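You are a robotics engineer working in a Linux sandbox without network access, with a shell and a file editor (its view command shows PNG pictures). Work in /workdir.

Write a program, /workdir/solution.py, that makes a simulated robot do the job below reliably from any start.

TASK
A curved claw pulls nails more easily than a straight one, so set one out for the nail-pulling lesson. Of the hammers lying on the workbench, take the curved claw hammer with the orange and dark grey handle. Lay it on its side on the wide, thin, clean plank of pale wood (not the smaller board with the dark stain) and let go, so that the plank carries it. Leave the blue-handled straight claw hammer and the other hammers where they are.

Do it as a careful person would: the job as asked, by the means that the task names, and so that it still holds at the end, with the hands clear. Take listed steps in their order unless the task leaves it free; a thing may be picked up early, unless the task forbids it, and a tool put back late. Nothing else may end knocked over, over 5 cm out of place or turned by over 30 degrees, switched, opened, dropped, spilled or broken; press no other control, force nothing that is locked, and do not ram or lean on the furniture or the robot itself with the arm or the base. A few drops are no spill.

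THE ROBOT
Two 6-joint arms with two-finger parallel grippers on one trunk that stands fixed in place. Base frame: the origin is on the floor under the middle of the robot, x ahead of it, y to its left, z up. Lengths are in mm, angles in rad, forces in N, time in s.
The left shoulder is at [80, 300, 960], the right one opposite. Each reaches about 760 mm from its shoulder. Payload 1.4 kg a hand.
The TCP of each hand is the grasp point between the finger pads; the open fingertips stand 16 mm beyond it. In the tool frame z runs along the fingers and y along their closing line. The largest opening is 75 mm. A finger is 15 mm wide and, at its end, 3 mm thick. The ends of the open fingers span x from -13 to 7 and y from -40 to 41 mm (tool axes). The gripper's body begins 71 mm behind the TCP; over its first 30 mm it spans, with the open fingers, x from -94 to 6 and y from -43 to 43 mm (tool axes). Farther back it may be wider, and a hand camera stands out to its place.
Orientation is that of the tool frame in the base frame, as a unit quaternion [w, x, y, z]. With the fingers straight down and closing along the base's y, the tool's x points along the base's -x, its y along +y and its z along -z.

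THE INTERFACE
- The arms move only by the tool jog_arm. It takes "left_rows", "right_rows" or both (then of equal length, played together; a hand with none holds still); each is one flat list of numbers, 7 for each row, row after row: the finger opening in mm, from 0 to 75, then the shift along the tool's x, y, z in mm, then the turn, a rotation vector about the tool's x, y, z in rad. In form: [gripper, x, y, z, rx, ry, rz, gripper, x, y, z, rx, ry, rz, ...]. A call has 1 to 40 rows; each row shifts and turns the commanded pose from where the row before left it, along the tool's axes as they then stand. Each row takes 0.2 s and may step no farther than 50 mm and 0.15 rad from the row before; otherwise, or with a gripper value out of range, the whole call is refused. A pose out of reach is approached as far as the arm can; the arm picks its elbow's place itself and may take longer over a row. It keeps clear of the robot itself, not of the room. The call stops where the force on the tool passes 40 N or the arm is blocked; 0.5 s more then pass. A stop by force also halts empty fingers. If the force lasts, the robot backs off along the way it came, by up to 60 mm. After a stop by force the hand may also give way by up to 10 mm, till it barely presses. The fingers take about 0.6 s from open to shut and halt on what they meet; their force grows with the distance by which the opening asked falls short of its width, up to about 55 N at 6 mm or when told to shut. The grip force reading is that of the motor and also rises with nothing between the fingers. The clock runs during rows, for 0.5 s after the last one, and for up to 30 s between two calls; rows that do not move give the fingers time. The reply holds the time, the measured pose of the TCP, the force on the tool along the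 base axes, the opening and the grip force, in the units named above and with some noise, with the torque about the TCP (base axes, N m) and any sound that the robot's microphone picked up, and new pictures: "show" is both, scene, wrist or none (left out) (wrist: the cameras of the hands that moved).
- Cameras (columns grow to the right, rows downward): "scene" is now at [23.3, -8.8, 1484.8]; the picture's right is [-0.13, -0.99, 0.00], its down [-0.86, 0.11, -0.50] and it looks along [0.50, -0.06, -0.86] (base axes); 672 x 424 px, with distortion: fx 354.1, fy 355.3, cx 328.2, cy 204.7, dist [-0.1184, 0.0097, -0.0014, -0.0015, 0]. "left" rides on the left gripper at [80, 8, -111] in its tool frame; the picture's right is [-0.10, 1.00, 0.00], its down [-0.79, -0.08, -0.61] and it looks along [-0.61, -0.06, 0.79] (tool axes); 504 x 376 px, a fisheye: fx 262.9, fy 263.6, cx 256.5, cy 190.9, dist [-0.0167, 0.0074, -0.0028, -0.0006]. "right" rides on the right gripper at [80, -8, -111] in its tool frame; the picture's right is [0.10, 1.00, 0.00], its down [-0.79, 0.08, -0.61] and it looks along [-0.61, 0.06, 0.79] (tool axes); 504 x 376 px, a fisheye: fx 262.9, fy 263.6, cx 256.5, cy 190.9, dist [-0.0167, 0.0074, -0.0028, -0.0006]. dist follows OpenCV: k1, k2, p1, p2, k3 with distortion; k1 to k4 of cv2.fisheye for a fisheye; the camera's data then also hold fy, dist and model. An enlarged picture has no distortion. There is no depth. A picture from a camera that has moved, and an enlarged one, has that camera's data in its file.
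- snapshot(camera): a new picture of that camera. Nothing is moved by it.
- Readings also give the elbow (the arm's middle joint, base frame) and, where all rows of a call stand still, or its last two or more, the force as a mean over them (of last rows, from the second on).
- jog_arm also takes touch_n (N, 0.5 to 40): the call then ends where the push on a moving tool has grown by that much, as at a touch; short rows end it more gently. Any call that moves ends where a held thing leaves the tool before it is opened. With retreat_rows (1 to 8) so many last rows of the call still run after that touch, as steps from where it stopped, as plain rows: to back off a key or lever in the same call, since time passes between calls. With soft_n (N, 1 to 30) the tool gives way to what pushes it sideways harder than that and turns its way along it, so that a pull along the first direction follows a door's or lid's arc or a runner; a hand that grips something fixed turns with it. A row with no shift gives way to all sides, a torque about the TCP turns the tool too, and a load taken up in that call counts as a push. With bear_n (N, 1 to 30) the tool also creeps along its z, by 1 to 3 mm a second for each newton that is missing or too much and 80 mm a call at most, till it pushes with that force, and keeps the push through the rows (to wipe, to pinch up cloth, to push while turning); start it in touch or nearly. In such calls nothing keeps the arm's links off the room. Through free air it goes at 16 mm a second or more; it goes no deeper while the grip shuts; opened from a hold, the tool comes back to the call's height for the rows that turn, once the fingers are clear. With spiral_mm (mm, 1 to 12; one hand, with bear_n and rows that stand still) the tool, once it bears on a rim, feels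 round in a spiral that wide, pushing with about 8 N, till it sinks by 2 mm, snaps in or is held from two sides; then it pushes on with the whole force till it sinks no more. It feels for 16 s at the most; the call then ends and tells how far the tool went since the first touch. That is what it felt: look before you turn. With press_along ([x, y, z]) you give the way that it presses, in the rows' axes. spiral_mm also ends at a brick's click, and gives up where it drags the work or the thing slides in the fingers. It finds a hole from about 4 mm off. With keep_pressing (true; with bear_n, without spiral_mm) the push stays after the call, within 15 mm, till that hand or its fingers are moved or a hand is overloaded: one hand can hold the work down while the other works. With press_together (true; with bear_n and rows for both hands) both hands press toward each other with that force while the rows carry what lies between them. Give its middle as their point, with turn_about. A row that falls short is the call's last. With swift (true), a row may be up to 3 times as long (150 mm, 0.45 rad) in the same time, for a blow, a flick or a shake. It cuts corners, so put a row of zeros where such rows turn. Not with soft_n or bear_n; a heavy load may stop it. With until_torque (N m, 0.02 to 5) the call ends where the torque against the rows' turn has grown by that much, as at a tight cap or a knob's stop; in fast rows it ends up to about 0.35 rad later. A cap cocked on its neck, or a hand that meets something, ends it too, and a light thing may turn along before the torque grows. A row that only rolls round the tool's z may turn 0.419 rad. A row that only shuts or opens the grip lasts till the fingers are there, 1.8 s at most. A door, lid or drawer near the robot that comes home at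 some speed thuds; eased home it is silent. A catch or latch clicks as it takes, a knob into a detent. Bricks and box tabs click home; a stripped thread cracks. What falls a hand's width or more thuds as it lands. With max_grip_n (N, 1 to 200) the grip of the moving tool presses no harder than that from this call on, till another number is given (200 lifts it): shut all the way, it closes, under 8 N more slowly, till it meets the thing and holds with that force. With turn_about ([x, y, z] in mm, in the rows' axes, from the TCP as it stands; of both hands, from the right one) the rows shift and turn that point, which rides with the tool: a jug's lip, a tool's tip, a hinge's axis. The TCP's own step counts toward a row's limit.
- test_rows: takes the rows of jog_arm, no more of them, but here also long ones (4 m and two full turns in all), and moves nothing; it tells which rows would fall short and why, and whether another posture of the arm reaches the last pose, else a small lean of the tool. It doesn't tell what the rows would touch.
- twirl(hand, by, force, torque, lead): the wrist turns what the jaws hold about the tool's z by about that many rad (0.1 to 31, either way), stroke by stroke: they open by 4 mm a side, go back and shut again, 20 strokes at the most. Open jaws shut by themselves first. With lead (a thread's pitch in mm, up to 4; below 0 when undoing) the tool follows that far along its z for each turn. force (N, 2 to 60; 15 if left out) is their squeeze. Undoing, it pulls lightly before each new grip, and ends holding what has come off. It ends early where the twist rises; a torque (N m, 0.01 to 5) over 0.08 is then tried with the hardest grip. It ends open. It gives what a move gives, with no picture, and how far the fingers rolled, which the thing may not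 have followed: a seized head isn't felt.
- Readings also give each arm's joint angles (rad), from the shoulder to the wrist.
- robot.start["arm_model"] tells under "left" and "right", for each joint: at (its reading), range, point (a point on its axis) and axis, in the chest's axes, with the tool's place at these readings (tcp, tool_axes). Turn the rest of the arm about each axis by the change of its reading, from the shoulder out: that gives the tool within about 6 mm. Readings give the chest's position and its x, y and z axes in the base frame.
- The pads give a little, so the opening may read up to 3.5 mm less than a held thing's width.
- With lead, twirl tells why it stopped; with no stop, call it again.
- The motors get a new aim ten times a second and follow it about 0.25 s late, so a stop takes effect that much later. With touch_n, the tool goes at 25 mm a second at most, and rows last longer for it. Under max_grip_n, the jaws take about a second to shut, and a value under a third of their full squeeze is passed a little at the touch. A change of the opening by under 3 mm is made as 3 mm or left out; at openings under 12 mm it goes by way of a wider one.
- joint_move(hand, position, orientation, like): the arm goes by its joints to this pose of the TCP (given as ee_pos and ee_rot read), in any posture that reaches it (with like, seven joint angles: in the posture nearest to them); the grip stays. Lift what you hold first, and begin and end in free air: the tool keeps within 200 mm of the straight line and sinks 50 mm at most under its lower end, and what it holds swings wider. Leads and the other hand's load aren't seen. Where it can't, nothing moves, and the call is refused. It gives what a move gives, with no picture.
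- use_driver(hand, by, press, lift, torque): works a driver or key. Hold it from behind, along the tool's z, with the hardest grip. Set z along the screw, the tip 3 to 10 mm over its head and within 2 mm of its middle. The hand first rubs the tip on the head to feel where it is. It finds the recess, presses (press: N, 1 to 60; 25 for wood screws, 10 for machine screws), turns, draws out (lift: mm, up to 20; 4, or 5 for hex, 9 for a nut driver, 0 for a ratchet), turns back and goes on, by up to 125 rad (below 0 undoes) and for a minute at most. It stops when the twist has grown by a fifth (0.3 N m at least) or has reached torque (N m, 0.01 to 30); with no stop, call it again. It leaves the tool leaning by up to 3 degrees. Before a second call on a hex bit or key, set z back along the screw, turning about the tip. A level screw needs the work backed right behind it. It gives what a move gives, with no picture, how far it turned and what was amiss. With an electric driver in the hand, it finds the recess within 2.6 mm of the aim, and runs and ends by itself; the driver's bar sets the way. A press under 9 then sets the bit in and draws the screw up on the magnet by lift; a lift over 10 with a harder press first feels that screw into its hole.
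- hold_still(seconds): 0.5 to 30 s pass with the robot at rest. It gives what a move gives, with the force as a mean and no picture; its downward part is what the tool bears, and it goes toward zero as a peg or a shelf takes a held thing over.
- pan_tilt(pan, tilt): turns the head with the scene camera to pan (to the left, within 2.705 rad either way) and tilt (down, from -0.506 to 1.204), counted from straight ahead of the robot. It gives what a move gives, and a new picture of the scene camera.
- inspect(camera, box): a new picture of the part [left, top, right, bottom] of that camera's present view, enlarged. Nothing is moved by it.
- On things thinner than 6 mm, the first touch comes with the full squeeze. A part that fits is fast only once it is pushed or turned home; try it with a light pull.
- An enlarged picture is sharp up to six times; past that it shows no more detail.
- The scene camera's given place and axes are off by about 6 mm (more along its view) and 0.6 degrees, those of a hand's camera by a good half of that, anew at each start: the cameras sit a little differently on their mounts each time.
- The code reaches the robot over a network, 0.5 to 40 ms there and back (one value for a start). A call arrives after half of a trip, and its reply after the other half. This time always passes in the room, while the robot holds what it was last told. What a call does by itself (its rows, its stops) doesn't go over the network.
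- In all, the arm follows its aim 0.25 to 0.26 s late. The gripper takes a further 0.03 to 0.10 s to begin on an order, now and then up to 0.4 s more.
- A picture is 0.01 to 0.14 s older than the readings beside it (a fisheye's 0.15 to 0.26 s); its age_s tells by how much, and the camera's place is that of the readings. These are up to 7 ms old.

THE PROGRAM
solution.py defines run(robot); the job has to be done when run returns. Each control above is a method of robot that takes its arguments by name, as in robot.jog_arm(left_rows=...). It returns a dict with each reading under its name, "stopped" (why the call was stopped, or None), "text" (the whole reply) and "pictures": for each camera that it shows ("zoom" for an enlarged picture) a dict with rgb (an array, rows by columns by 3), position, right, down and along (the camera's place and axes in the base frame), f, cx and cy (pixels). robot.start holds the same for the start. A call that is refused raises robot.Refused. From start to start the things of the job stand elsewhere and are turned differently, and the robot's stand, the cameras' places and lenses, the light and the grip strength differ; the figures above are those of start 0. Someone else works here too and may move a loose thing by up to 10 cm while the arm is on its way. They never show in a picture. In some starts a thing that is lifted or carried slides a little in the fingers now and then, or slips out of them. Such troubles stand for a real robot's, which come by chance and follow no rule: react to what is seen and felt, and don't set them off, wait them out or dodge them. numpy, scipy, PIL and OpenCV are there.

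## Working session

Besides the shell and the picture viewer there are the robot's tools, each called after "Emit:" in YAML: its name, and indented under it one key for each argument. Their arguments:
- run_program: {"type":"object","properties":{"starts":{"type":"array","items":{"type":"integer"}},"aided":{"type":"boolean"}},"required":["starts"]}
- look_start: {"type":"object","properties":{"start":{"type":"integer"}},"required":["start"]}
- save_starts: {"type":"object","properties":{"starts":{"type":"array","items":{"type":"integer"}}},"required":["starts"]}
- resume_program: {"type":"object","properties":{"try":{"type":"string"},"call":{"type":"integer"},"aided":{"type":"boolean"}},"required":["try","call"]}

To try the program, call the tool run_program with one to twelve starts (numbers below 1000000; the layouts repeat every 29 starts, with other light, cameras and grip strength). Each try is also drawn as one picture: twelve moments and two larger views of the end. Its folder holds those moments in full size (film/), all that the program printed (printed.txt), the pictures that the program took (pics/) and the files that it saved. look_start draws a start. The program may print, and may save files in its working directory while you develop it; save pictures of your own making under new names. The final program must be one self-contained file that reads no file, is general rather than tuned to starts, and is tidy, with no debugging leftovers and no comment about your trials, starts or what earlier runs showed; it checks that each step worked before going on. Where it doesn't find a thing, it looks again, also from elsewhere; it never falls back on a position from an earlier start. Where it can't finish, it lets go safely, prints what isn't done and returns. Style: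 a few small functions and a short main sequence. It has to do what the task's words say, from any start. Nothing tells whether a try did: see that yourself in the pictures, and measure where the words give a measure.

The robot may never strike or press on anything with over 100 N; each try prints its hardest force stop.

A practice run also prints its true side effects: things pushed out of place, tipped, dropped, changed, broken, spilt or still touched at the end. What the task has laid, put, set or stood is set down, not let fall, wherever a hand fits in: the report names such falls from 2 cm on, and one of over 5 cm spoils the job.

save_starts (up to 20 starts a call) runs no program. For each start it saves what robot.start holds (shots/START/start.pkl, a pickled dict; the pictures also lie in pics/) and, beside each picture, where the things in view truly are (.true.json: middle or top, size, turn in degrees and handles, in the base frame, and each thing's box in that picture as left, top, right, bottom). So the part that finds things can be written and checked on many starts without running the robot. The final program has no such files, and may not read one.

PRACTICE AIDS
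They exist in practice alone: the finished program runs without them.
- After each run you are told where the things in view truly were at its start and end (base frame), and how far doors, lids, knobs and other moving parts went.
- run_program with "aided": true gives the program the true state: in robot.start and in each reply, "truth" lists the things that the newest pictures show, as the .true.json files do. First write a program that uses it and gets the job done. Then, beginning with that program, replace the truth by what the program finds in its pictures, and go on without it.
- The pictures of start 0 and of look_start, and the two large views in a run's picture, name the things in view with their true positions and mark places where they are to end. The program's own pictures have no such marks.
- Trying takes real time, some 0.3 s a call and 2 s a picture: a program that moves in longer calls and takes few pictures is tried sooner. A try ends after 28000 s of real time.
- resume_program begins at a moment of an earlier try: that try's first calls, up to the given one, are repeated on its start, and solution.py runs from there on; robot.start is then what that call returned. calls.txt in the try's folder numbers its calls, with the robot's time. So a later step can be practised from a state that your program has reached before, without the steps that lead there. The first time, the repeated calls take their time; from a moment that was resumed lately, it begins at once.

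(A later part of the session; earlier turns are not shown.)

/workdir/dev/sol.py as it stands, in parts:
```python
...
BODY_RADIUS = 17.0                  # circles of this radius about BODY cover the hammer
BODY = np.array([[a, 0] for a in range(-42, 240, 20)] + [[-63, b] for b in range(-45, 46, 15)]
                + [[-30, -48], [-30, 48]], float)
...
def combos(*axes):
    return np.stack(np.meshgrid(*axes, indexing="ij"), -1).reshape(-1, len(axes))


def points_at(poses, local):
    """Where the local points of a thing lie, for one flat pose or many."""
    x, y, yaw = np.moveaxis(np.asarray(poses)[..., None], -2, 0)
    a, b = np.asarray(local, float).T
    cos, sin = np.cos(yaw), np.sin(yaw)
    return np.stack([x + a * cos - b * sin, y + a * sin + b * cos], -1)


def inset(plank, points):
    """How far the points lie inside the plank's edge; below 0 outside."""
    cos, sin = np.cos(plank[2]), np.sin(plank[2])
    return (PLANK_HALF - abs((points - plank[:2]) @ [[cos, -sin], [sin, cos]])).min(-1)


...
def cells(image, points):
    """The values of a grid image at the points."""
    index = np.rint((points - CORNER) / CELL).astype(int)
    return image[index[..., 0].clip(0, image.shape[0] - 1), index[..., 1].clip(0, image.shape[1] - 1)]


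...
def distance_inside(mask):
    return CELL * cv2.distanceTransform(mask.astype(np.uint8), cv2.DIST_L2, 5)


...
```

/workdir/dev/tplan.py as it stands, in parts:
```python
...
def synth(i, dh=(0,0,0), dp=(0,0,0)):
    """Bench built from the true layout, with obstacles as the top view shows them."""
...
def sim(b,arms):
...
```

Emit:
run_program:
  starts: [7,9,11,14,16,17,18,19,21,24,27,28]
  aided: true

```text
start 7: the program ran to its end; ended at 62 s after 24 calls; force stops 0; side effects: none; picture: runs/013_start7/film.png
truly, at the start (base frame, mm): orange curved claw hammer middle [617.0, -231.0, 894.0], turned -90.0 degrees; thin plank middle [464.0, 104.0, 886.0], turned 48.0 degrees; blue straight claw hammer middle [606.0, -434.0, 895.0], turned -90.0 degrees; gripping tool drawer middle [579.0, 340.0, 746.0], slid to 0.0 (shut 0.0, open 360.0); measuring tool drawer middle [579.0, -160.0, 746.0], slid to 0.0 (shut 0.0, open 360.0); tack tray middle [660.0, 350.0, 891.0], turned -90.0 degrees; bench scale tare button middle [594.0, 525.0, 899.0], slid to -0.0 (shut 0.0, open 2.0)
truly, at the end (base frame, mm): orange curved claw hammer middle [497.0, 123.0, 905.0], turned -43.0 degrees; thin plank middle [464.0, 104.0, 886.0], turned 48.0 degrees; blue straight claw hammer middle [606.0, -434.0, 895.0], turned -90.0 degrees; bench scale tare button middle [594.0, 525.0, 899.0], slid to -0.0 (shut 0.0, open 2.0)
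truly, parts that move: gripping tool drawer slides from 0 (shut) to 360 (open) mm: 0 at the start, 0 to 0 on the way, 0 at the end; measuring tool drawer slides from 0 (shut) to 360 (open) mm: 0 at the start, 0 to 0 on the way, 0 at the end; bench scale tare button slides from 0 (shut) to 2 (open) mm: -0 at the start, -0 to -0 on the way, -0 at the end
Done: the hammer lies on the plank.

start 9: the program ran to its end; ended at 116 s after 46 calls; force stops 0; side effects: none; picture: runs/013_start9/film.png
truly, at the start (base frame, mm): orange curved claw hammer middle [667.0, -181.0, 894.0], turned -90.0 degrees; thin plank middle [558.0, 162.0, 886.0], turned 75.0 degrees; blue straight claw hammer middle [656.0, -384.0, 895.0], turned -90.0 degrees; gripping tool drawer middle [629.0, 390.0, 746.0], slid to 0.0 (shut 0.0, open 360.0); measuring tool drawer middle [629.0, -110.0, 746.0], slid to 0.0 (shut 0.0, open 360.0); tack tray middle [710.0, 400.0, 891.0], turned -90.0 degrees; bench scale tare button middle [644.0, 575.0, 899.0], slid to -0.0 (shut 0.0, open 2.0)
truly, at the end (base frame, mm): orange curved claw hammer middle [591.0, 101.0, 905.0], turned -170.0 degrees; thin plank middle [558.0, 162.0, 886.0], turned 75.0 degrees; blue straight claw hammer middle [656.0, -384.0, 895.0], turned -90.0 degrees; bench scale tare button middle [644.0, 575.0, 899.0], slid to -0.0 (shut 0.0, open 2.0)
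truly, parts that move: gripping tool drawer slides from 0 (shut) to 360 (open) mm: 0 at the start, 0 to 0 on the way, 0 at the end; measuring tool drawer slides from 0 (shut) to 360 (open) mm: 0 at the start, 0 to 0 on the way, 0 at the end; bench scale tare button slides from 0 (shut) to 2 (open) mm: -0 at the start, -0 to -0 on the way, -0 at the end
Done: the hammer lies on the plank.

start 11: the program ran to its end; ended at 111 s after 47 calls; force stops 0; side effects: none; picture: runs/013_start11/film.png
truly, at the start (base frame, mm): orange curved claw hammer middle [617.0, -231.0, 894.0], turned -90.0 degrees; thin plank middle [606.0, 178.0, 886.0], turned 2.0 degrees; blue straight claw hammer middle [606.0, -434.0, 895.0], turned -90.0 degrees; gripping tool drawer middle [579.0, 340.0, 746.0], slid to 0.0 (shut 0.0, open 360.0); measuring tool drawer middle [579.0, -160.0, 746.0], slid to 0.0 (shut 0.0, open 360.0); tack tray middle [660.0, 350.0, 891.0], turned -90.0 degrees; bench scale tare button middle [594.0, 525.0, 899.0], slid to -0.0 (shut 0.0, open 2.0)
truly, at the end (base frame, mm): orange curved claw hammer middle [640.0, 146.0, 905.0], turned -114.0 degrees; thin plank middle [606.0, 178.0, 886.0], turned 2.0 degrees; blue straight claw hammer middle [606.0, -434.0, 895.0], turned -90.0 degrees; bench scale tare button middle [594.0, 525.0, 899.0], slid to -0.0 (shut 0.0, open 2.0); tack middle [642.0, 370.0, 886.0], turned -23.0 degrees
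truly, parts that move: gripping tool drawer slides from 0 (shut) to 360 (open) mm: 0 at the start, 0 to 0 on the way, 0 at the end; measuring tool drawer slides from 0 (shut) to 360 (open) mm: 0 at the start, 0 to 0 on the way, 0 at the end; bench scale tare button slides from 0 (shut) to 2 (open) mm: -0 at the start, -0 to -0 on the way, -0 at the end
Done: the hammer lies on the plank.

start 14: the program ran to its end; ended at 60 s after 24 calls; force stops 0; side effects: none; picture: runs/013_start14/film.png
truly, at the start (base frame, mm): orange curved claw hammer middle [617.0, -181.0, 894.0], turned -90.0 degrees; thin plank middle [487.0, 97.0, 886.0], turned -166.0 degrees; blue straight claw hammer middle [606.0, -384.0, 895.0], turned -90.0 degrees; gripping tool drawer middle [579.0, 390.0, 746.0], slid to 0.0 (shut 0.0, open 360.0); measuring tool drawer middle [579.0, -110.0, 746.0], slid to 0.0 (shut 0.0, open 360.0); tack tray middle [660.0, 400.0, 891.0], turned -90.0 degrees; bench scale tare button middle [594.0, 575.0, 899.0], slid to -0.0 (shut 0.0, open 2.0); finishing tool drawer middle [579.0, -610.0, 746.0], slid to 0.0 (shut 0.0, open 360.0)
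truly, at the end (base frame, mm): orange curved claw hammer middle [525.0, 85.0, 905.0], turned -77.0 degrees; thin plank middle [487.0, 97.0, 886.0], turned -166.0 degrees; blue straight claw hammer middle [606.0, -384.0, 895.0], turned -90.0 degrees; bench scale tare button middle [594.0, 575.0, 899.0], slid to -0.0 (shut 0.0, open 2.0); gripping tool drawer middle [579.0, 390.0, 746.0], slid to 0.0 (shut 0.0, open 360.0); oil dish middle [495.0, -815.0, 894.0], turned -90.0 degrees
truly, parts that move: gripping tool drawer slides from 0 (shut) to 360 (open) mm: 0 at the start, 0 to 0 on the way, 0 at the end; measuring tool drawer slides from 0 (shut) to 360 (open) mm: 0 at the start, 0 to 0 on the way, 0 at the end; bench scale tare button slides from 0 (shut) to 2 (open) mm: -0 at the start, -0 to -0 on the way, -0 at the end; finishing tool drawer slides from 0 (shut) to 360 (open) mm: 0 at the start, 0 to 0 on the way, 0 at the end
Done: the hammer lies on the plank.

start 16: the program ran to its end; ended at 63 s after 25 calls; force stops 0; side effects: none; picture: runs/013_start16/film.png
truly, at the start (base frame, mm): orange curved claw hammer middle [567.0, -131.0, 894.0], turned -90.0 degrees; thin plank middle [541.0, 121.0, 886.0], turned 65.0 degrees; blue straight claw hammer middle [556.0, -334.0, 895.0], turned -90.0 degrees; tack tray middle [610.0, 450.0, 891.0], turned -90.0 degrees; gripping tool drawer middle [529.0, 440.0, 746.0], slid to 0.0 (shut 0.0, open 360.0); oil dish middle [445.0, -765.0, 894.0], turned -90.0 degrees; bench scale tare button middle [544.0, 625.0, 899.0], slid to -0.0 (shut 0.0, open 2.0); finishing tool drawer middle [529.0, -560.0, 746.0], slid to 0.0 (shut 0.0, open 360.0); sanding block middle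 [355.0, -860.0, 895.0], turned -78.0 degrees
truly, at the end (base frame, mm): orange curved claw hammer middle [559.0, 141.0, 905.0], turned -27.0 degrees; thin plank middle [541.0, 121.0, 886.0], turned 64.0 degrees; blue straight claw hammer middle [556.0, -334.0, 895.0], turned -90.0 degrees; bench scale tare button middle [544.0, 625.0, 899.0], slid to -0.0 (shut 0.0, open 2.0); oil dish middle [445.0, -765.0, 894.0], turned -90.0 degrees; gripping tool drawer middle [529.0, 440.0, 746.0], slid to 0.0 (shut 0.0, open 360.0); tack tray middle [610.0, 450.0, 891.0], turned -90.0 degrees; sanding block middle [355.0, -860.0, 895.0], turned -78.0 degrees; finishing tool drawer middle [529.0, -560.0, 746.0], slid to 0.0 (shut 0.0, open 360.0)
truly, parts that move: gripping tool drawer slides from 0 (shut) to 360 (open) mm: 0 at the start, 0 to 0 on the way, 0 at the end; bench scale tare button slides from 0 (shut) to 2 (open) mm: -0 at the start, -0 to -0 on the way, -0 at the end; finishing tool drawer slides from 0 (shut) to 360 (open) mm: 0 at the start, 0 to 0 on the way, 0 at the end; measuring tool drawer slides from 0 (shut) to 360 (open) mm: 0 at the start, 0 to 0 on the way, 0 at the end
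Done: the hammer lies on the plank.

start 17: the program ran to its end; ended at 64 s after 24 calls; force stops 0; side effects: none; picture: runs/013_start17/film.png
truly, at the start (base frame, mm): orange curved claw hammer middle [667.0, -181.0, 894.0], turned -90.0 degrees; thin plank middle [537.0, 52.0, 886.0], turned 92.0 degrees; blue straight claw hammer middle [656.0, -384.0, 895.0], turned -90.0 degrees; gripping tool drawer middle [629.0, 390.0, 746.0], slid to 0.0 (shut 0.0, open 360.0); measuring tool drawer middle [629.0, -110.0, 746.0], slid to 0.0 (shut 0.0, open 360.0); tack tray middle [710.0, 400.0, 891.0], turned -90.0 degrees; bench scale tare button middle [644.0, 575.0, 899.0], slid to -0.0 (shut 0.0, open 2.0)
truly, at the end (base frame, mm): orange curved claw hammer middle [538.0, 89.0, 905.0], turned -9.0 degrees; thin plank middle [537.0, 52.0, 886.0], turned 92.0 degrees; blue straight claw hammer middle [656.0, -384.0, 895.0], turned -90.0 degrees; bench scale tare button middle [644.0, 575.0, 899.0], slid to -0.0 (shut 0.0, open 2.0)
truly, parts that move: gripping tool drawer slides from 0 (shut) to 360 (open) mm: 0 at the start, 0 to 0 on the way, 0 at the end; measuring tool drawer slides from 0 (shut) to 360 (open) mm: 0 at the start, 0 to 0 on the way, 0 at the end; bench scale tare button slides from 0 (shut) to 2 (open) mm: -0 at the start, -0 to -0 on the way, -0 at the end
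Done: the hammer lies on the plank.

start 18: the program ran to its end; ended at 62 s after 23 calls; force stops 0; side effects: none; picture: runs/013_start18/film.png
truly, at the start (base frame, mm): orange curved claw hammer middle [617.0, -181.0, 894.0], turned -90.0 degrees; thin plank middle [498.0, 128.0, 886.0], turned 55.0 degrees; blue straight claw hammer middle [606.0, -384.0, 895.0], turned -90.0 degrees; gripping tool drawer middle [579.0, 390.0, 746.0], slid to 0.0 (shut 0.0, open 360.0); measuring tool drawer middle [579.0, -110.0, 746.0], slid to 0.0 (shut 0.0, open 360.0); tack tray middle [660.0, 400.0, 891.0], turned -90.0 degrees; bench scale tare button middle [594.0, 575.0, 899.0], slid to -0.0 (shut 0.0, open 2.0); finishing tool drawer middle [579.0, -610.0, 746.0], slid to 0.0 (shut 0.0, open 360.0)
truly, at the end (base frame, mm): orange curved claw hammer middle [525.0, 157.0, 905.0], turned -36.0 degrees; thin plank middle [498.0, 128.0, 886.0], turned 55.0 degrees; blue straight claw hammer middle [606.0, -384.0, 895.0], turned -90.0 degrees; bench scale tare button middle [594.0, 575.0, 899.0], slid to -0.0 (shut 0.0, open 2.0); oil dish middle [495.0, -815.0, 894.0], turned -90.0 degrees; gripping tool drawer middle [579.0, 390.0, 746.0], slid to 0.0 (shut 0.0, open 360.0)
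truly, parts that move: gripping tool drawer slides from 0 (shut) to 360 (open) mm: 0 at the start, 0 to 0 on the way, 0 at the end; measuring tool drawer slides from 0 (shut) to 360 (open) mm: 0 at the start, 0 to 0 on the way, 0 at the end; bench scale tare button slides from 0 (shut) to 2 (open) mm: -0 at the start, -0 to -0 on the way, -0 at the end; finishing tool drawer slides from 0 (shut) to 360 (open) mm: 0 at the start, 0 to 0 on the way, 0 at the end
Done: the hammer lies on the plank.

start 19: the program ran to its end; ended at 61 s after 22 calls; force stops 0; side effects: none; picture: runs/013_start19/film.png
truly, at the start (base frame, mm): orange curved claw hammer middle [617.0, -181.0, 894.0], turned -90.0 degrees; thin plank middle [478.0, 70.0, 886.0], turned 80.0 degrees; blue straight claw hammer middle [606.0, -384.0, 895.0], turned -90.0 degrees; gripping tool drawer middle [579.0, 390.0, 746.0], slid to 0.0 (shut 0.0, open 360.0); measuring tool drawer middle [579.0, -110.0, 746.0], slid to 0.0 (shut 0.0, open 360.0); tack tray middle [660.0, 400.0, 891.0], turned -90.0 degrees; bench scale tare button middle [594.0, 575.0, 899.0], slid to -0.0 (shut 0.0, open 2.0); finishing tool drawer middle [579.0, -610.0, 746.0], slid to 0.0 (shut 0.0, open 360.0)
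truly, at the end (base frame, mm): orange curved claw hammer middle [493.0, 117.0, 905.0], turned -12.0 degrees; thin plank middle [478.0, 70.0, 886.0], turned 80.0 degrees; blue straight claw hammer middle [606.0, -384.0, 895.0], turned -90.0 degrees; bench scale tare button middle [594.0, 575.0, 899.0], slid to -0.0 (shut 0.0, open 2.0); oil dish middle [495.0, -815.0, 894.0], turned -90.0 degrees
truly, parts that move: gripping tool drawer slides from 0 (shut) to 360 (open) mm: 0 at the start, 0 to 0 on the way, 0 at the end; measuring tool drawer slides from 0 (shut) to 360 (open) mm: 0 at the start, 0 to 0 on the way, 0 at the end; bench scale tare button slides from 0 (shut) to 2 (open) mm: -0 at the start, -0 to -0 on the way, -0 at the end; finishing tool drawer slides from 0 (shut) to 360 (open) mm: 0 at the start, 0 to 0 on the way, 0 at the end
Done: the hammer lies on the plank.

start 21: the program ran to its end; ended at 59 s after 23 calls; force stops 0; side effects: none; picture: runs/013_start21/film.png
truly, at the start (base frame, mm): orange curved claw hammer middle [617.0, -131.0, 894.0], turned -90.0 degrees; thin plank middle [498.0, 129.0, 886.0], turned -166.0 degrees; blue straight claw hammer middle [606.0, -334.0, 895.0], turned -90.0 degrees; gripping tool drawer middle [579.0, 440.0, 746.0], slid to 0.0 (shut 0.0, open 360.0); tack tray middle [660.0, 450.0, 891.0], turned -90.0 degrees; measuring tool drawer middle [579.0, -60.0, 746.0], slid to 0.0 (shut 0.0, open 360.0); finishing tool drawer middle [579.0, -560.0, 746.0], slid to 0.0 (shut 0.0, open 360.0); bench scale tare button middle [594.0, 625.0, 899.0], slid to -0.0 (shut 0.0, open 2.0)
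truly, at the end (base frame, mm): orange curved claw hammer middle [541.0, 130.0, 905.0], turned -76.0 degrees; thin plank middle [498.0, 129.0, 886.0], turned -166.0 degrees; blue straight claw hammer middle [606.0, -334.0, 895.0], turned -90.0 degrees; bench scale tare button middle [594.0, 625.0, 899.0], slid to -0.0 (shut 0.0, open 2.0); oil dish middle [495.0, -765.0, 894.0], turned -90.0 degrees; sanding block middle [405.0, -860.0, 895.0], turned -78.0 degrees; gripping tool drawer middle [579.0, 440.0, 746.0], slid to 0.0 (shut 0.0, open 360.0); finishing tool drawer middle [579.0, -560.0, 746.0], slid to 0.0 (shut 0.0, open 360.0)
truly, parts that move: gripping tool drawer slides from 0 (shut) to 360 (open) mm: 0 at the start, 0 to 0 on the way, 0 at the end; measuring tool drawer slides from 0 (shut) to 360 (open) mm: 0 at the start, 0 to 0 on the way, 0 at the end; finishing tool drawer slides from 0 (shut) to 360 (open) mm: 0 at the start, 0 to 0 on the way, 0 at the end; bench scale tare button slides from 0 (shut) to 2 (open) mm: -0 at the start, -0 to -0 on the way, -0 at the end
Done: the hammer lies on the plank.

start 24: the program ran to its end; ended at 63 s after 22 calls; force stops 0; side effects: none; picture: runs/013_start24/film.png
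truly, at the start (base frame, mm): orange curved claw hammer middle [667.0, -231.0, 894.0], turned -90.0 degrees; thin plank middle [526.0, 82.0, 886.0], turned -105.0 degrees; blue straight claw hammer middle [656.0, -434.0, 895.0], turned -90.0 degrees; gripping tool drawer middle [629.0, 340.0, 746.0], slid to 0.0 (shut 0.0, open 360.0); measuring tool drawer middle [629.0, -160.0, 746.0], slid to 0.0 (shut 0.0, open 360.0); tack tray middle [710.0, 350.0, 891.0], turned -90.0 degrees; bench scale tare button middle [644.0, 525.0, 899.0], slid to -0.0 (shut 0.0, open 2.0)
truly, at the end (base frame, mm): orange curved claw hammer middle [544.0, 115.0, 905.0], turned -15.0 degrees; thin plank middle [526.0, 82.0, 886.0], turned -105.0 degrees; blue straight claw hammer middle [656.0, -434.0, 895.0], turned -90.0 degrees; bench scale tare button middle [644.0, 525.0, 899.0], slid to -0.0 (shut 0.0, open 2.0)
truly, parts that move: gripping tool drawer slides from 0 (shut) to 360 (open) mm: 0 at the start, 0 to 0 on the way, 0 at the end; measuring tool drawer slides from 0 (shut) to 360 (open) mm: 0 at the start, 0 to 0 on the way, 0 at the end; bench scale tare button slides from 0 (shut) to 2 (open) mm: -0 at the start, -0 to -0 on the way, -0 at the end
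Done: the hammer lies on the plank.

start 27: the program ran to its end; ended at 65 s after 26 calls; force stops 0; side effects: none; picture: runs/013_start27/film.png
truly, at the start (base frame, mm): orange curved claw hammer middle [667.0, -231.0, 894.0], turned -90.0 degrees; thin plank middle [516.0, 30.0, 886.0], turned 38.0 degrees; blue straight claw hammer middle [656.0, -434.0, 895.0], turned -90.0 degrees; gripping tool drawer middle [629.0, 340.0, 746.0], slid to 0.0 (shut 0.0, open 360.0); measuring tool drawer middle [629.0, -160.0, 746.0], slid to 0.0 (shut 0.0, open 360.0); bench scale tare button middle [644.0, 525.0, 899.0], slid to -0.0 (shut 0.0, open 2.0); tack tray middle [710.0, 350.0, 891.0], turned -90.0 degrees
truly, at the end (base frame, mm): orange curved claw hammer middle [535.0, 55.0, 905.0], turned -54.0 degrees; thin plank middle [516.0, 30.0, 886.0], turned 38.0 degrees; blue straight claw hammer middle [656.0, -434.0, 895.0], turned -90.0 degrees; bench scale tare button middle [644.0, 525.0, 899.0], slid to -0.0 (shut 0.0, open 2.0)
truly, parts that move: gripping tool drawer slides from 0 (shut) to 360 (open) mm: 0 at the start, 0 to 0 on the way, 0 at the end; measuring tool drawer slides from 0 (shut) to 360 (open) mm: 0 at the start, 0 to 0 on the way, 0 at the end; bench scale tare button slides from 0 (shut) to 2 (open) mm: -0 at the start, -0 to -0 on the way, -0 at the end
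Done: the hammer lies on the plank.

start 28: the program ran to its end; ended at 61 s after 23 calls; force stops 0; side effects: none; picture: runs/013_start28/film.png
truly, at the start (base frame, mm): orange curved claw hammer middle [617.0, -131.0, 894.0], turned -90.0 degrees; thin plank middle [525.0, 149.0, 886.0], turned -154.0 degrees; blue straight claw hammer middle [606.0, -334.0, 895.0], turned -90.0 degrees; gripping tool drawer middle [579.0, 440.0, 746.0], slid to 0.0 (shut 0.0, open 360.0); tack tray middle [660.0, 450.0, 891.0], turned -90.0 degrees; measuring tool drawer middle [579.0, -60.0, 746.0], slid to 0.0 (shut 0.0, open 360.0); finishing tool drawer middle [579.0, -560.0, 746.0], slid to 0.0 (shut 0.0, open 360.0); bench scale tare button middle [594.0, 625.0, 899.0], slid to -0.0 (shut 0.0, open 2.0)
truly, at the end (base frame, mm): orange curved claw hammer middle [563.0, 162.0, 905.0], turned -65.0 degrees; thin plank middle [525.0, 149.0, 886.0], turned -154.0 degrees; blue straight claw hammer middle [606.0, -334.0, 895.0], turned -90.0 degrees; bench scale tare button middle [594.0, 625.0, 899.0], slid to -0.0 (shut 0.0, open 2.0); oil dish middle [495.0, -765.0, 894.0], turned -90.0 degrees; gripping tool drawer middle [579.0, 440.0, 746.0], slid to 0.0 (shut 0.0, open 360.0); tack tray middle [660.0, 450.0, 891.0], turned -90.0 degrees
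truly, parts that move: gripping tool drawer slides from 0 (shut) to 360 (open) mm: 0 at the start, 0 to 0 on the way, 0 at the end; measuring tool drawer slides from 0 (shut) to 360 (open) mm: 0 at the start, 0 to 0 on the way, 0 at the end; finishing tool drawer slides from 0 (shut) to 360 (open) mm: 0 at the start, 0 to 0 on the way, 0 at the end; bench scale tare button slides from 0 (shut) to 2 (open) mm: -0 at the start, -0 to -0 on the way, -0 at the end
Done: the hammer lies on the plank.
```

```bash
cd /workdir; python3 dev/ev.py 013
```

```text
013_start7 true [14. 78.] z905 t89 | seen [16.3 79.1] gap 28 | plan [20. 85.] gap 24 | r27.2 zmax 934 tilt 88..90 62s
013_start9 true [20. 43.] z905 t89 | seen [16.8 48.9] gap 76 | plan [18.5 43.7] gap 78 | r27.2 l27.8 zmax 934 tilt 87..90 116s
013_start11 true [ 3. 57.] z905 t90 | seen [ 4.4 56.3] gap 5 | plan [-1.5 63.7] gap 11 | r27.5 l27.7 zmax 940 tilt 88..91 111s
013_start14 true [11. 69.] z905 t89 | seen [10.8 70.2] gap 101 | plan [20. 80.] gap 103 | r27.0 zmax 936 tilt 88..90 60s
013_start16 true [ 3. 83.] z905 t89 | seen [ 4.4 82.9] gap 83 | plan [20. 85.] gap 59 | r26.3 zmax 936 tilt 88..90 63s
013_start17 true [ 7. 88.] z905 t89 | seen [ 5.5 88.2] gap 126 | plan [16.6 80.1] gap 109 | r27.4 zmax 952 tilt 89..94 64s
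013_start18 true [17. 85.] z905 t89 | seen [18.7 85.6] gap 29 | plan [20. 85.] gap 32 | r27.6 zmax 934 tilt 88..90 62s
013_start19 true [26. 83.] z905 t89 | seen [24.5 85.9] gap 96 | plan [20. 85.] gap 101 | r27.8 zmax 930 tilt 87..90 61s
013_start21 true [20. 81.] z905 t89 | seen [20.5 80.3] gap 90 | plan [20. 80.] gap 89 | r27.8 zmax 937 tilt 89..90 59s
013_start24 true [15. 81.] z905 t89 | seen [12.4 84.1] gap 66 | plan [20. 90.] gap 66 | r27.0 zmax 941 tilt 89..91 63s
013_start27 true [ 7. 82.] z905 t89 | seen [11.6 78.5] gap 119 | plan [20. 80.] gap 111 | r27.2 zmax 930 tilt 89..90 65s
013_start28 true [17. 85.] z905 t89 | seen [21.1 85.4] gap 73 | plan [20. 90.] gap 79 | r27.2 zmax 935 tilt 89..90 61s
```

View /workdir/runs/013_start9/film.png

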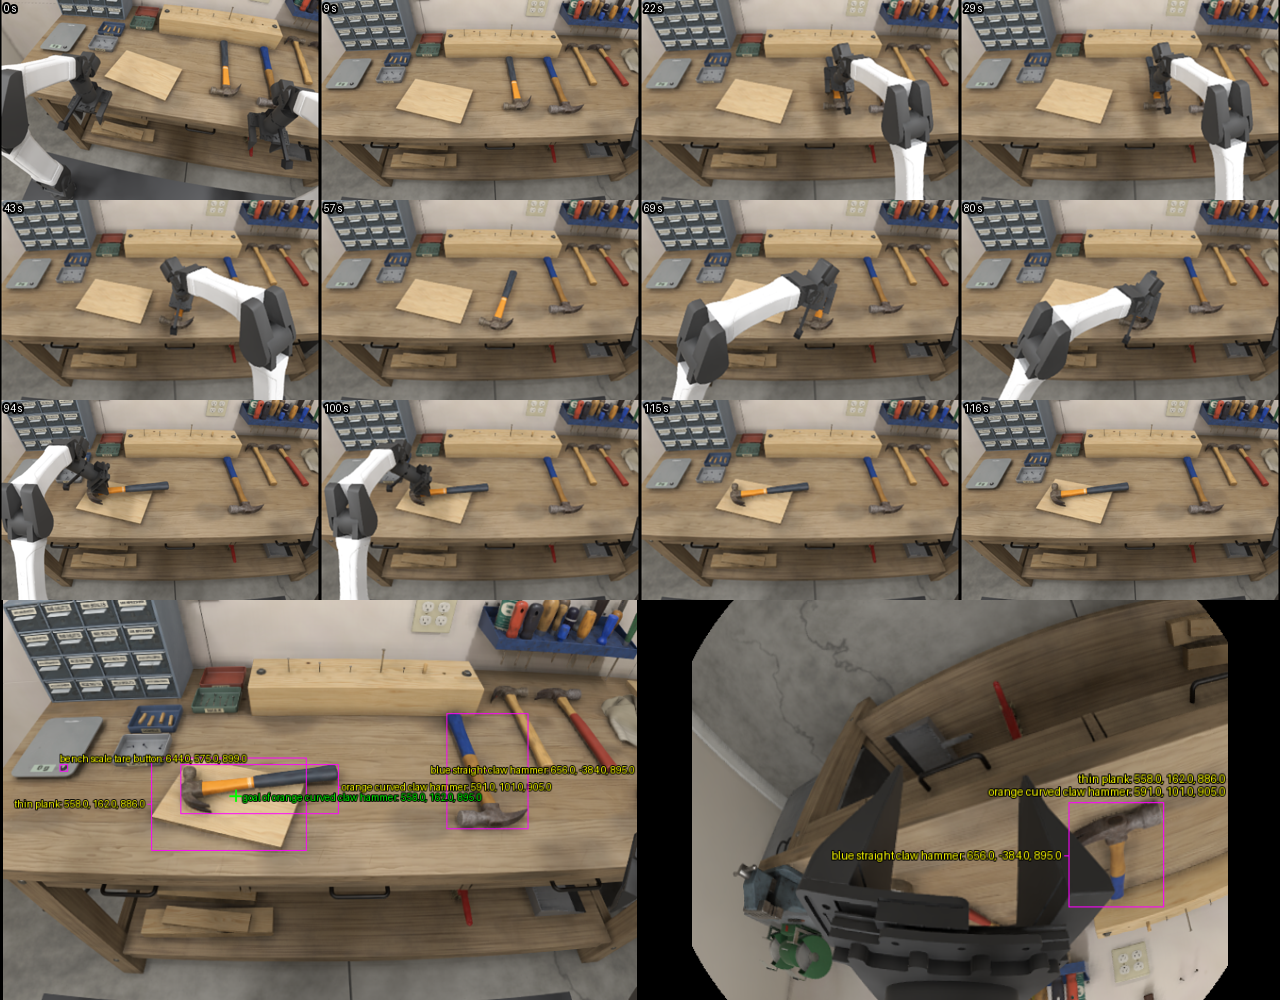

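```bash
cd /workdir; cat > dev/moved.py <<'E'
import sys,pickle,glob,re,numpy as np
for d in sorted(glob.glob(f'runs/{sys.argv[1]}_start*')):
    try: txt=open(d+'/log.txt').read()
    except: continue
    Hs=[];Ps=[]
    for l in txt.split('\n'):
        w=re.search(r' w ([\d.]+)',l)
        if w and float(w.group(1))<60: Hs.append(None)
        m=re.search(r'H \[\s*([-\d.]+)\s+([-\d.]+)\s*\]',l)
        if m and not(w and float(w.group(1))<60): Hs.append(np.array([float(m.group(1)),float(m.group(2))]))
        m=re.search(r' P \[([-\d.]+), ([-\d.]+)\]',l)
        if m: Ps.append(np.array([float(m.group(1)),float(m.group(2))]))
    dh=[np.linalg.norm(a-b) for a,b in zip(Hs,Hs[1:]) if a is not None and b is not None]
    dp=[np.linalg.norm(a-b) for a,b in zip(Ps,Ps[1:])]
    print(d[5:], f"hammer {max(dh,default=-1):.0f} plank {max(dp,default=-1):.0f}", end=' | ')
E
python3 dev/moved.py '*'; echo; cat runs/013_start17/log.txt
```

```text
009_start1 hammer 0 plank 0 | 009_start5 hammer 0 plank 0 | 010_start1 hammer 0 plank 0 | 010_start11 hammer 0 plank 0 | 010_start2 hammer 0 plank 0 | 010_start26 hammer 0 plank 7 | 010_start3 hammer 0 plank 0 | 010_start4 hammer 0 plank 4 | 010_start8 hammer 0 plank 0 | 010_start9 hammer 0 plank 0 | 011_start1 hammer 0 plank 0 | 011_start10 hammer 0 plank 0 | 011_start11 hammer 0 plank 0 | 011_start2 hammer 0 plank 0 | 011_start26 hammer 0 plank 0 | 011_start4 hammer 0 plank 0 | 012_start0 hammer 0 plank 0 | 012_start1 hammer 0 plank 0 | 012_start10 hammer 0 plank 0 | 012_start12 hammer 0 plank 0 | 012_start13 hammer 0 plank 0 | 012_start15 hammer 0 plank 0 | 012_start20 hammer 0 plank 0 | 012_start22 hammer 0 plank 0 | 012_start23 hammer 0 plank 0 | 012_start25 hammer 0 plank 0 | 012_start6 hammer 0 plank 0 | 012_start7 hammer 0 plank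 0 | 013_start11 hammer 0 plank 0 | 013_start14 hammer 0 plank 0 | 013_start16 hammer 0 plank 0 | 013_start17 hammer 0 plank 0 | 013_start18 hammer 0 plank 0 | 013_start19 hammer 0 plank 0 | 013_start21 hammer 0 plank 0 | 013_start24 hammer 0 plank 0 | 013_start27 hammer 0 plank 0 | 013_start28 hammer 0 plank 0 | 013_start7 hammer 0 plank 0 | 013_start9 hammer 0 plank 0 | 
start  H [ 580.5 -181. ] z894 yaw 0 tilt 90 foot 878 P [537.0, 52.0] 92
  3.8 l to [ 225.  480. 1010.] [34.4 11.5  0. ] L0 err [-1.1 -1.  -3.3] [ 0.2  0.1 -0.1] Fz -2.8 w 66.0   
  7.5 r to [ 225. -480. 1010.] [-34.4  11.5   0. ] L0 err [ 0.8  1.1 -1.4] [-0.3  0.3  0.1] Fz -1.7 w 66.0   
  8.7 look  H [ 580.5 -181. ] z894 yaw 0 tilt 90 foot 878 P [537.0, 52.0] 92
    find_plank [536.1  48.   92.6] fit 1.00
    survey hammer [ 583.9 -187.     0.8] plank [536.1  48.   92.6] margins [-156.3  -99.6] gap 22
    plan right 41 [532.9   7.8  82.6] margins [16.6 80.1] gap 109
 16.9 r to [ 560.4 -192.1  949. ] [ 0.8 41.   0. ] L0 err [-3.3 -5.4  7.1] [ 0.6  0.  -0.6] Fz -1.4 w 66.0   H [ 580.5 -181. ] z894 yaw 0 tilt 90 foot 878 P [537.0, 52.0] 92 
    line_up True [ 6.  11.2  1.1] level 880.0
 18.5 r to [ 582.  -177.5  930. ] [ 1.9 41.   0. ] L0 err [-1.1 -3.6  8.3] [ 0.6 -0.2 -0.6] Fz -3.2 w 66.0   H [ 580.5 -181. ] z894 yaw 0 tilt 90 foot 878 P [537.0, 52.0] 92 
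    line_up True [ 6.7 12.9  0.8] level 880.0
 19.9 r to [ 590.6 -174.1  919. ] [ 1.6 41.   0. ] L0 err [-2.2 -3.9  7.6] [ 0.4  0.  -0.1] Fz 0.0 w 66.0   
 22.4 r to [ 590.6 -174.1  873. ] [ 1.6 41.   0. ] L0 err [ 2.  -3.2 34.2] [-0.3 -1.9 -0.7] Fz 9.8 w 66.0   
    line_up True [-5.8 10.7  0.6] level 890.2
 24.6 r to [ 578.1 -176.3  919.2] [ 1.4 41.   0. ] L0 err [ 1.9 -2.6 -2.5] [-0.3  0.1 -0.2] Fz -0.3 w 66.0   
 25.9 r to [ 578.1 -176.3  911.7] [ 1.4 41.   0. ] L0 err [ 0.5 -2.3  1. ] [-0.2  0.4  0. ] Fz 1.0 w 66.0   
 27.3 r to [ 577.8 -174.7  910.7] [ 1.4 41.   0. ] L0 err [-0.3 -2.6  0.2] [-0.2  0.5  0.1] Fz 0.5 w 66.0   
 28.6 r to [ 577.8 -174.7  910.7] [ 1.4 41.   0. ] L0 err [ 0.  -0.8  0.7] [0.1 0.4 0.3] Fz 0.2 w 27.4   H [ 580.5 -183. ] z894 yaw 0 tilt 90 foot 878 P [537.0, 52.0] 92 
 30.9 r to [ 578.1 -176.3  917.4] [ 1.4 41.   0. ] L7 err [ 2.7 -0.9  0.1] [ 0.1 -0.3 -0.1] Fz -8.4 w 27.4   H [ 582.5 -182. ] z898 yaw 0 tilt 90 foot 883 P [537.0, 52.0] 92 
    plan right 41 [532.9   7.8  82.6] margins [16.6 80.1] gap 109
 33.0 r to [ 554.7 -181.4  951.4] [ 1.4 41.   0. ] L7 err [ 9.3 -0.2 -0.2] [ 0.4 -0.7 -0. ] Fz -5.8 w 27.4   H [ 565.5 -186. ] z932 yaw 0 tilt 90 foot 916 P [537.0, 52.0] 92 
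 40.7 r to [517.1  12.  951.4] [83.1 41.   0. ] L7 err [ 8.9 -2.5 13.1] [ 0.7 -2.1 -0.8] Fz -3.7 w 26.7   H [525.   -4.2] z952 yaw 80 tilt 94 foot 924 P [537.0, 52.0] 92 
    find_plank [461.3 111.3  90.1] fit 0.31
 42.7 r to [527.2  18.5 937.4] [83.1 41.   0. ] L7 err [ 9.8 -1.6 14.6] [ 0.7 -2.1 -0.7] Fz -4.7 w 26.7   H [536.5   1.6] z939 yaw 81 tilt 94 foot 911 P [537.0, 52.0] 92 
 44.3 r to [520.3  19.6 922.8] [83.1 41.   0. ] L7 err [11.9  0.1  5.7] [ 0.5 -1.7 -0.2] Fz -2.9 w 26.7   H [532.5   4.6] z914 yaw 81 tilt 93 foot 888 P [537.0, 52.0] 92 
 45.8 r to [516.7  18.8 931.7] [83.1 41.   0. ] L7 err [11.1 -1.  -3.5] [ 0.1 -1.  -0.2] Fz -10.6 w 26.7   H [528.5   3.6] z914 yaw 81 tilt 92 foot 888 P [537.0, 52.0] 92 
 47.3 r to [516.3  19.3 940.9] [83.1 41.   0. ] L7 err [ 9.6 -2.2  0.4] [ 0.2 -1.2 -0.3] Fz -9.4 w 26.7   H [526.5   2.6] z927 yaw 81 tilt 93 foot 901 P [537.0, 52.0] 92 
 48.9 r to [516.3  19.3 926.9] [83.1 41.   0. ] L7 err [ 9.5 -1.9  1.4] [ 0.2 -1.1 -0.1] Fz -3.8 w 26.7   H [526.5   2.6] z914 yaw 81 tilt 93 foot 888 P [537.0, 52.0] 92 
 51.8 r to [516.3  19.3 916.9] [83.1 41.   0. ] L0 err [ 7.1 -2.2  7.8] [-0.2 -1.6 -0.2] Fz 3.2 w 26.7   H [524.5   2.6] z912 yaw 81 tilt 92 foot 889 P [537.0, 52.0] 92 
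 52.9 r to [516.3  19.3 916.9] [83.1 41.   0. ] L0 err [ 5.3 -2.1  7.6] [-0.  -1.1 -0.3] Fz 0.2 w 65.7   
 55.1 r to [501.5   4.  961. ] [83.1 41.   0. ] L0 err [ 1.9 -0.  -1.8] [-0.4  0.4 -0.4] Fz -0.4 w 65.7   
 63.0 r to [ 225. -480. 1010.] [-34.4  11.5   0. ] L0 err [0.1 1.6 1.7] [ 0.4 -0.4  0.2] Fz -4.1 w 65.7   
 64.0 look  H [524.5   3.6] z905 yaw 81 tilt 89 foot 889 P [537.0, 52.0] 92
    find_plank [536.1  47.7  92.6] fit 0.89
    survey hammer [521.8  -4.1  82.6] plank [536.1  47.7  92.6] margins [ 5.5 88.2] gap 126
```

```bash
cd /workdir; cat dev/tplan.py; grep -h "line_up" runs/01[1-3]_start*/log.txt | python3 -c "
import sys,re,numpy as np
A=[[float(x) for x in re.findall(r'[-\d.]+',l.split('[')[1].split(']')[0])] for l in sys.stdin]
A=np.array(A).reshape(-1,3,3)
for k in range(3): print(np.sort(np.linalg.norm(A[:,k,:2],axis=1)).round(0), np.sort(abs(A[:,k,2])).round(1)[-6:])
print(np.sort(np.linalg.norm(A[:,0,:2]-A[:,1,:2],axis=1)).round(0))
"
```

```text
import sys, pickle, json, time, copy; sys.path.insert(0,'dev')
from sol import *
import sol
np.set_printoptions(precision=0, suppress=True, linewidth=200)
class R: pass
def synth(i, dh=(0,0,0), dp=(0,0,0)):
    """Bench built from the true layout, with obstacles as the top view shows them."""
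    s=pickle.load(open(f'shots/{i}/start.pkl','rb'))
    t={x['name']:x for x in json.load(open(f'shots/{i}/pics/000_scene.true.json'))['things']}
    c=np.array(t['orange curved claw hammer']['centre'][:2]); b=Bench.__new__(Bench)
    b.hammer=np.array([c[0]-86.5,c[1],0])+dh; b.plank=np.array(t['thin plank']['centre'][:2]+[np.radians(t['thin plank']['yaw'])])+dp
    X,Y=np.moveaxis(GRID-c,-1,0)
    box=lambda x0,x1,y0,y1:(X>x0)&(X<x1)&(Y>y0)&(Y<y1)
    obst=box(163,900,-330,375)|box(165,900,390,520)|box(-20,150,508,650)|box(-190,170,-225,-182)|box(-200,-130,-285,-122)|box(-100,900,-900,-340)|box(-150,900,680,999)
    own=np.ones(X.shape,np.uint8)
    for p in points_at(b.hammer,BODY): own[tuple(np.rint((p-CORNER)/CELL).astype(int))]=0
    own=(distance_inside(own)<BODY_RADIUS+22)|(inset(b.plank,GRID)>-12)
    top=((X>-282)&~obst)|own
    b.footing=distance_inside(top); b.room=distance_inside(top|(X<-262))
    r=R(); r.start=s
    return b,[Arm(r,'left',1),Arm(r,'right',-1)],obst,X
def sim(b,arms):
    out=''
    for leg in range(3):
        m=plan(arms,b,grips_for(arms,b))
        if m is None: return out+' NONE',None
        arm,tilt,spot=m
        out+=f' | {arm.name[0]} t{np.degrees(tilt):.0f} {spot*[1,1,57.3]} r{len(route(arm,b,b.hammer,spot))}'
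        b.hammer=spot
        if b.carries_hammer():
            ov=5*(inset(b.plank,points_at(spot,SPINE))<0).sum()
            return out+f' over {ov} margins {np.array(margins(spot,b.plank))} dev {np.degrees(wrap(2*(spot[2]-b.plank[2]))/2):.0f} gap {b.clearance(spot):.0f} lean {LEANS[laying_costs(arm,spot,892,tilt).argmin()]} slack {max(arm.slack(spot,892,tilt,l) for l in LEANS):.0f}',ov
    return out+' LOOP',None
if __name__=='__main__':
    for i in range(29):
        b,arms,_,_=synth(i); t0=time.time(); print(i,sim(b,arms)[0],f'{time.time()-t0:.1f}s')
[ 3.  4.  4.  4.  4.  5.  5.  5.  5.  6.  6.  7.  7.  7.  7.  8.  8.  8.
  8.  8.  8.  8.  9.  9.  9.  9.  9. 10. 10. 10. 10. 10. 11. 11. 11. 11.
 12. 12. 13. 13. 14. 14. 15. 16. 17. 19. 20. 20. 26. 31. 33. 35.] [3.7 3.7 3.8 4.1 4.1 4.7]
[ 5.  5.  5.  6.  6.  7.  7.  7.  7.  7.  7.  7.  8.  8.  8.  9.  9.  9.
  9. 10. 10. 11. 11. 11. 11. 11. 12. 12. 12. 12. 12. 12. 12. 12. 13. 13.
 14. 14. 15. 15. 15. 16. 17. 17. 17. 19. 19. 20. 24. 31. 35. 35.] [3.8 3.9 3.9 4.  4.6 4.8]
[ 0.  5.  6.  7.  7.  7.  7.  8.  8.  9.  9.  9. 10. 10. 10. 11. 11. 11.
 11. 11. 11. 11. 11. 12. 12. 12. 12. 12. 12. 12. 12. 12. 13. 13. 13. 14.
 14. 15. 15. 15. 15. 16. 16. 19. 20. 22. 22. 23. 23. 24. 32. 34.] [3.6 3.7 3.7 3.9 4.  4.4]
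[0. 0. 1. 1. 1. 1. 1. 1. 1. 1. 1. 1. 1. 1. 2. 2. 2. 2. 2. 2. 2. 2. 2. 2.
 2. 2. 2. 2. 2. 3. 3. 3. 3. 3. 3. 3. 3. 3. 3. 3. 3. 3. 3. 3. 3. 4. 4. 4.
 4. 4. 4. 4.]
```

```bash
cd /workdir; nproc; cat > dev/tmove.py <<'E'
import sys; sys.path.insert(0,'dev')
from tplan import *
from multiprocessing import Pool
def one(k):
    rng=np.random.default_rng(k); i=k%29; which=(k//29)%2
    b0,arms,obst,X=synth(i)
    for _ in range(200):
        a=rng.uniform(0,2*np.pi); r=rng.uniform(50,100); d=np.array([r*np.cos(a),r*np.sin(a),rng.uniform(-.3,.3)])
        H=b0.hammer+(d if which==0 else 0); P=b0.plank+(d if which==1 else 0)
        pp=points_at(P,combos(np.linspace(-145,145,20),np.linspace(-95,95,14)))
        hp=points_at(H,BODY)
        bad=obst|(X<-282)
        if which==1 and cells(bad,pp).any(): continue
        if which==0 and cells(distance_inside(~bad),hp).min()<BODY_RADIUS+2: continue
        if inset(P,hp).max()>-BODY_RADIUS-2: continue
        break
    else: return f'{k} none'
    b,arms,_,_=synth(i,d*(which==0),d*(which==1))
    s,ov=sim(b,arms)
    return f"{k} L{i} {'HP'[which]} {d*[1,1,57.3]} H{H[:2]} P{P*[1,1,57.3]} {s}"
if __name__=='__main__':
    with Pool(4) as p: out=p.map(one,range(232))
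    open('dev/tmove.txt','w').write('\n'.join(out))
    print(sum('NONE' in o for o in out),sum('LOOP' in o for o in out),sum(o.endswith('none') for o in out),len(out))
    for o in out:
        if 'NONE' in o or 'LOOP' in o: print(o)
E
time python3 dev/tmove.py
```

```text
2
0 0 0 232
real	1m12.668s
user	2m12.745s
sys	0m7.027s
```

```bash
cd /workdir; python3 - <<'E'
import re
L=open('dev/tmove.txt').read().split('\n')
import numpy as np
rows=[]
for l in L:
    m=re.search(r'over (\d+) margins \[\s*([-\d.]+)\s+([-\d.]+)\].*gap ([-\d]+).*slack ([-\d]+)',l)
    rows.append((int(m[1]),float(m[2]),float(m[3]),int(m[4]),int(m[5]),l.count('|'),l))
print('legs',np.bincount([r[5] for r in rows]))
for r in sorted(rows,key=lambda r:r[2])[:8]: print(r[6])
for r in sorted(rows,key=lambda r:r[3])[:5]: print(r[6])
E
```

```text
legs [  0 157  75]
146 L1 P [ 22. -66.  -3.] H[ 580. -131.] P[ 658.  124. -104.]  | r t30 [505. -60. -10.] r2 | l t41 [652. 100. -59.] r2 over 125 margins [-2. 29.] dev 45 gap 41 lean 0.17 slack 0
156 L11 P [ 19. -66.  -3.] H[ 530. -231.] P[625. 112.  -1.]  | r t18 [460. -90. -20.] r2 | l t36 [575. 112. -46.] r2 over 125 margins [-2. 29.] dev -45 gap 23 lean 0.0 slack 62
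11 L11 H [-49. -47.   0.] H[ 481. -278.] P[606. 178.   2.]  | r t12 [460. -45. -10.] r2 | l t30 [561. 176. -38.] r2 over 115 margins [-0. 35.] dev -40 gap 17 lean 0.0 slack 67
34 L5 P [ 96.  -0. -13.] H[ 530. -181.] P[629.  57.   4.]  | r t41 [579.  53.  44.] r2 over 115 margins [-3. 35.] dev 40 gap 17 lean 0.0 slack 7
69 L11 H [-67. -37.  13.] H[ 464. -268.] P[606. 178.   2.]  | r t12 [460. -45. -10.] r2 | l t30 [561. 176. -38.] r2 over 115 margins [-0. 35.] dev -40 gap 17 lean 0.0 slack 67
127 L11 H [-31.  73.  -3.] H[ 499. -158.] P[606. 178.   2.]  | r t12 [460. -45. -10.] r2 | l t30 [561. 176. -38.] r2 over 115 margins [-0. 35.] dev -40 gap 17 lean 0.0 slack 67
185 L11 H [-49.  44. -11.] H[ 481. -187.] P[606. 178.   2.]  | r t12 [460. -45. -10.] r2 | l t30 [561. 176. -38.] r2 over 115 margins [-0. 35.] dev -40 gap 17 lean 0.0 slack 67
55 L26 P [ 9. 74.  9.] H[ 530. -181.] P[623. 197.  -7.]  | r t18 [460. -15. -20.] r2 | l t24 [574. 203. -42.] r2 over 100 margins [-3. 41.] dev -35 gap 15 lean 0.0 slack 39
208 L5 P [ 81. -24. -10.] H[ 530. -181.] P[614.  33.   7.]  | r t41 [565.  22.  37.] r2 over 65 margins [-2. 52.] dev 30 gap 11 lean 0.0 slack 32
216 L13 P [ 76. -42.  -5.] H[ 480. -181.] P[543.  32.  -3.]  | r t41 [493.  30. -28.] r2 over 55 margins [-1. 49.] dev -25 gap 13 lean 0.0 slack 37
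55 L26 P [ 9. 74.  9.] H[ 530. -181.] P[623. 197.  -7.]  | r t18 [460. -15. -20.] r2 | l t24 [574. 203. -42.] r2 over 100 margins [-3. 41.] dev -35 gap 15 lean 0.0 slack 39
158 L13 P [ 87. -17.   3.] H[ 480. -181.] P[554.  57.   5.]  | r t30 [505.  47.  35.] r2 over 65 margins [-2. 52.] dev 30 gap 15 lean 0.0 slack 17
11 L11 H [-49. -47.   0.] H[ 481. -278.] P[606. 178.   2.]  | r t12 [460. -45. -10.] r2 | l t30 [561. 176. -38.] r2 over 115 margins [-0. 35.] dev -40 gap 17 lean 0.0 slack 67
```

```bash
cd /workdir; python3 - <<'E'
import pickle,glob,numpy as np
rows=[]
for d in sorted(glob.glob('runs/01[1-3]_start*')):
    L=pickle.load(open(d+'/log.pkl','rb'))
    for j,(n,w,l,r) in enumerate(L):
        if n!='scene' and 'scene' in r['pictures']:
            for jj in (j-1,j):
                n2,w2,l2,r2=L[jj]
                h=[x for x in r2.get('truth',[]) if x['name'][:4]=='oran']
                if h:
                    h=h[0]; com=h['centre'][2]-86.5*np.sin(np.radians(h['tilt']-90))
                    rows.append((jj==j,com-894,h['foot_top_z'][0]-878,h['tilt']))
R=np.array(rows)
np.set_printoptions(precision=0,suppress=True,linewidth=200)
for k in (0,1):
    S=R[R[:,0]==k]; print('com',np.sort(S[:,1])); print('foot',np.sort(S[:,2]))
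E
```

```text
com [21. 29. 29. 29. 30. 31. 31. 31. 31. 31. 32. 32. 32. 32. 32. 33. 33. 33. 33. 33. 33. 33. 33. 33. 33. 34. 34. 34. 34. 34. 34. 34. 34. 34. 34. 34. 35. 35. 35. 35. 35. 35. 35. 35. 35. 35. 35. 35. 35.
 35. 35. 35. 35. 36. 36. 36. 36. 36. 36. 36. 36. 36. 36. 36. 37. 37. 37. 37. 37. 37. 38. 38. 38. 40.]
foot [10. 12. 15. 15. 15. 16. 16. 16. 17. 17. 18. 18. 18. 22. 23. 26. 26. 26. 29. 29. 30. 30. 30. 31. 31. 31. 31. 31. 32. 32. 32. 32. 32. 32. 33. 33. 33. 33. 33. 33. 33. 33. 34. 34. 34. 34. 34. 34. 34.
 34. 34. 34. 34. 34. 34. 35. 35. 35. 35. 35. 35. 36. 36. 36. 36. 36. 36. 36. 36. 37. 37. 37. 38. 39.]
com [ 0. 31. 33. 33. 33. 34. 34. 35. 35. 35. 36. 36. 37. 38. 38. 38. 39. 39. 39. 39. 39. 39. 39. 39. 40. 40. 40. 41. 41. 41. 41. 41. 41. 42. 42. 42. 42. 42. 42. 42. 42. 42. 42. 42. 42. 42. 42. 43. 43.
 43. 43. 43. 43. 43. 43. 43. 43. 44. 44. 44. 44. 44. 45. 45. 45. 45. 45. 45. 47. 47. 50. 51. 52. 54.]
foot [ 0.  9. 17. 20. 23. 25. 25. 26. 26. 26. 27. 27. 28. 28. 28. 28. 29. 29. 30. 30. 30. 31. 31. 31. 31. 32. 32. 33. 33. 33. 34. 34. 34. 35. 35. 35. 35. 35. 36. 37. 37. 38. 39. 39. 39. 39. 39. 39. 40.
 40. 40. 40. 40. 40. 40. 41. 41. 42. 42. 42. 42. 42. 42. 43. 43. 43. 43. 44. 44. 45. 46. 46. 46. 48.]
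```

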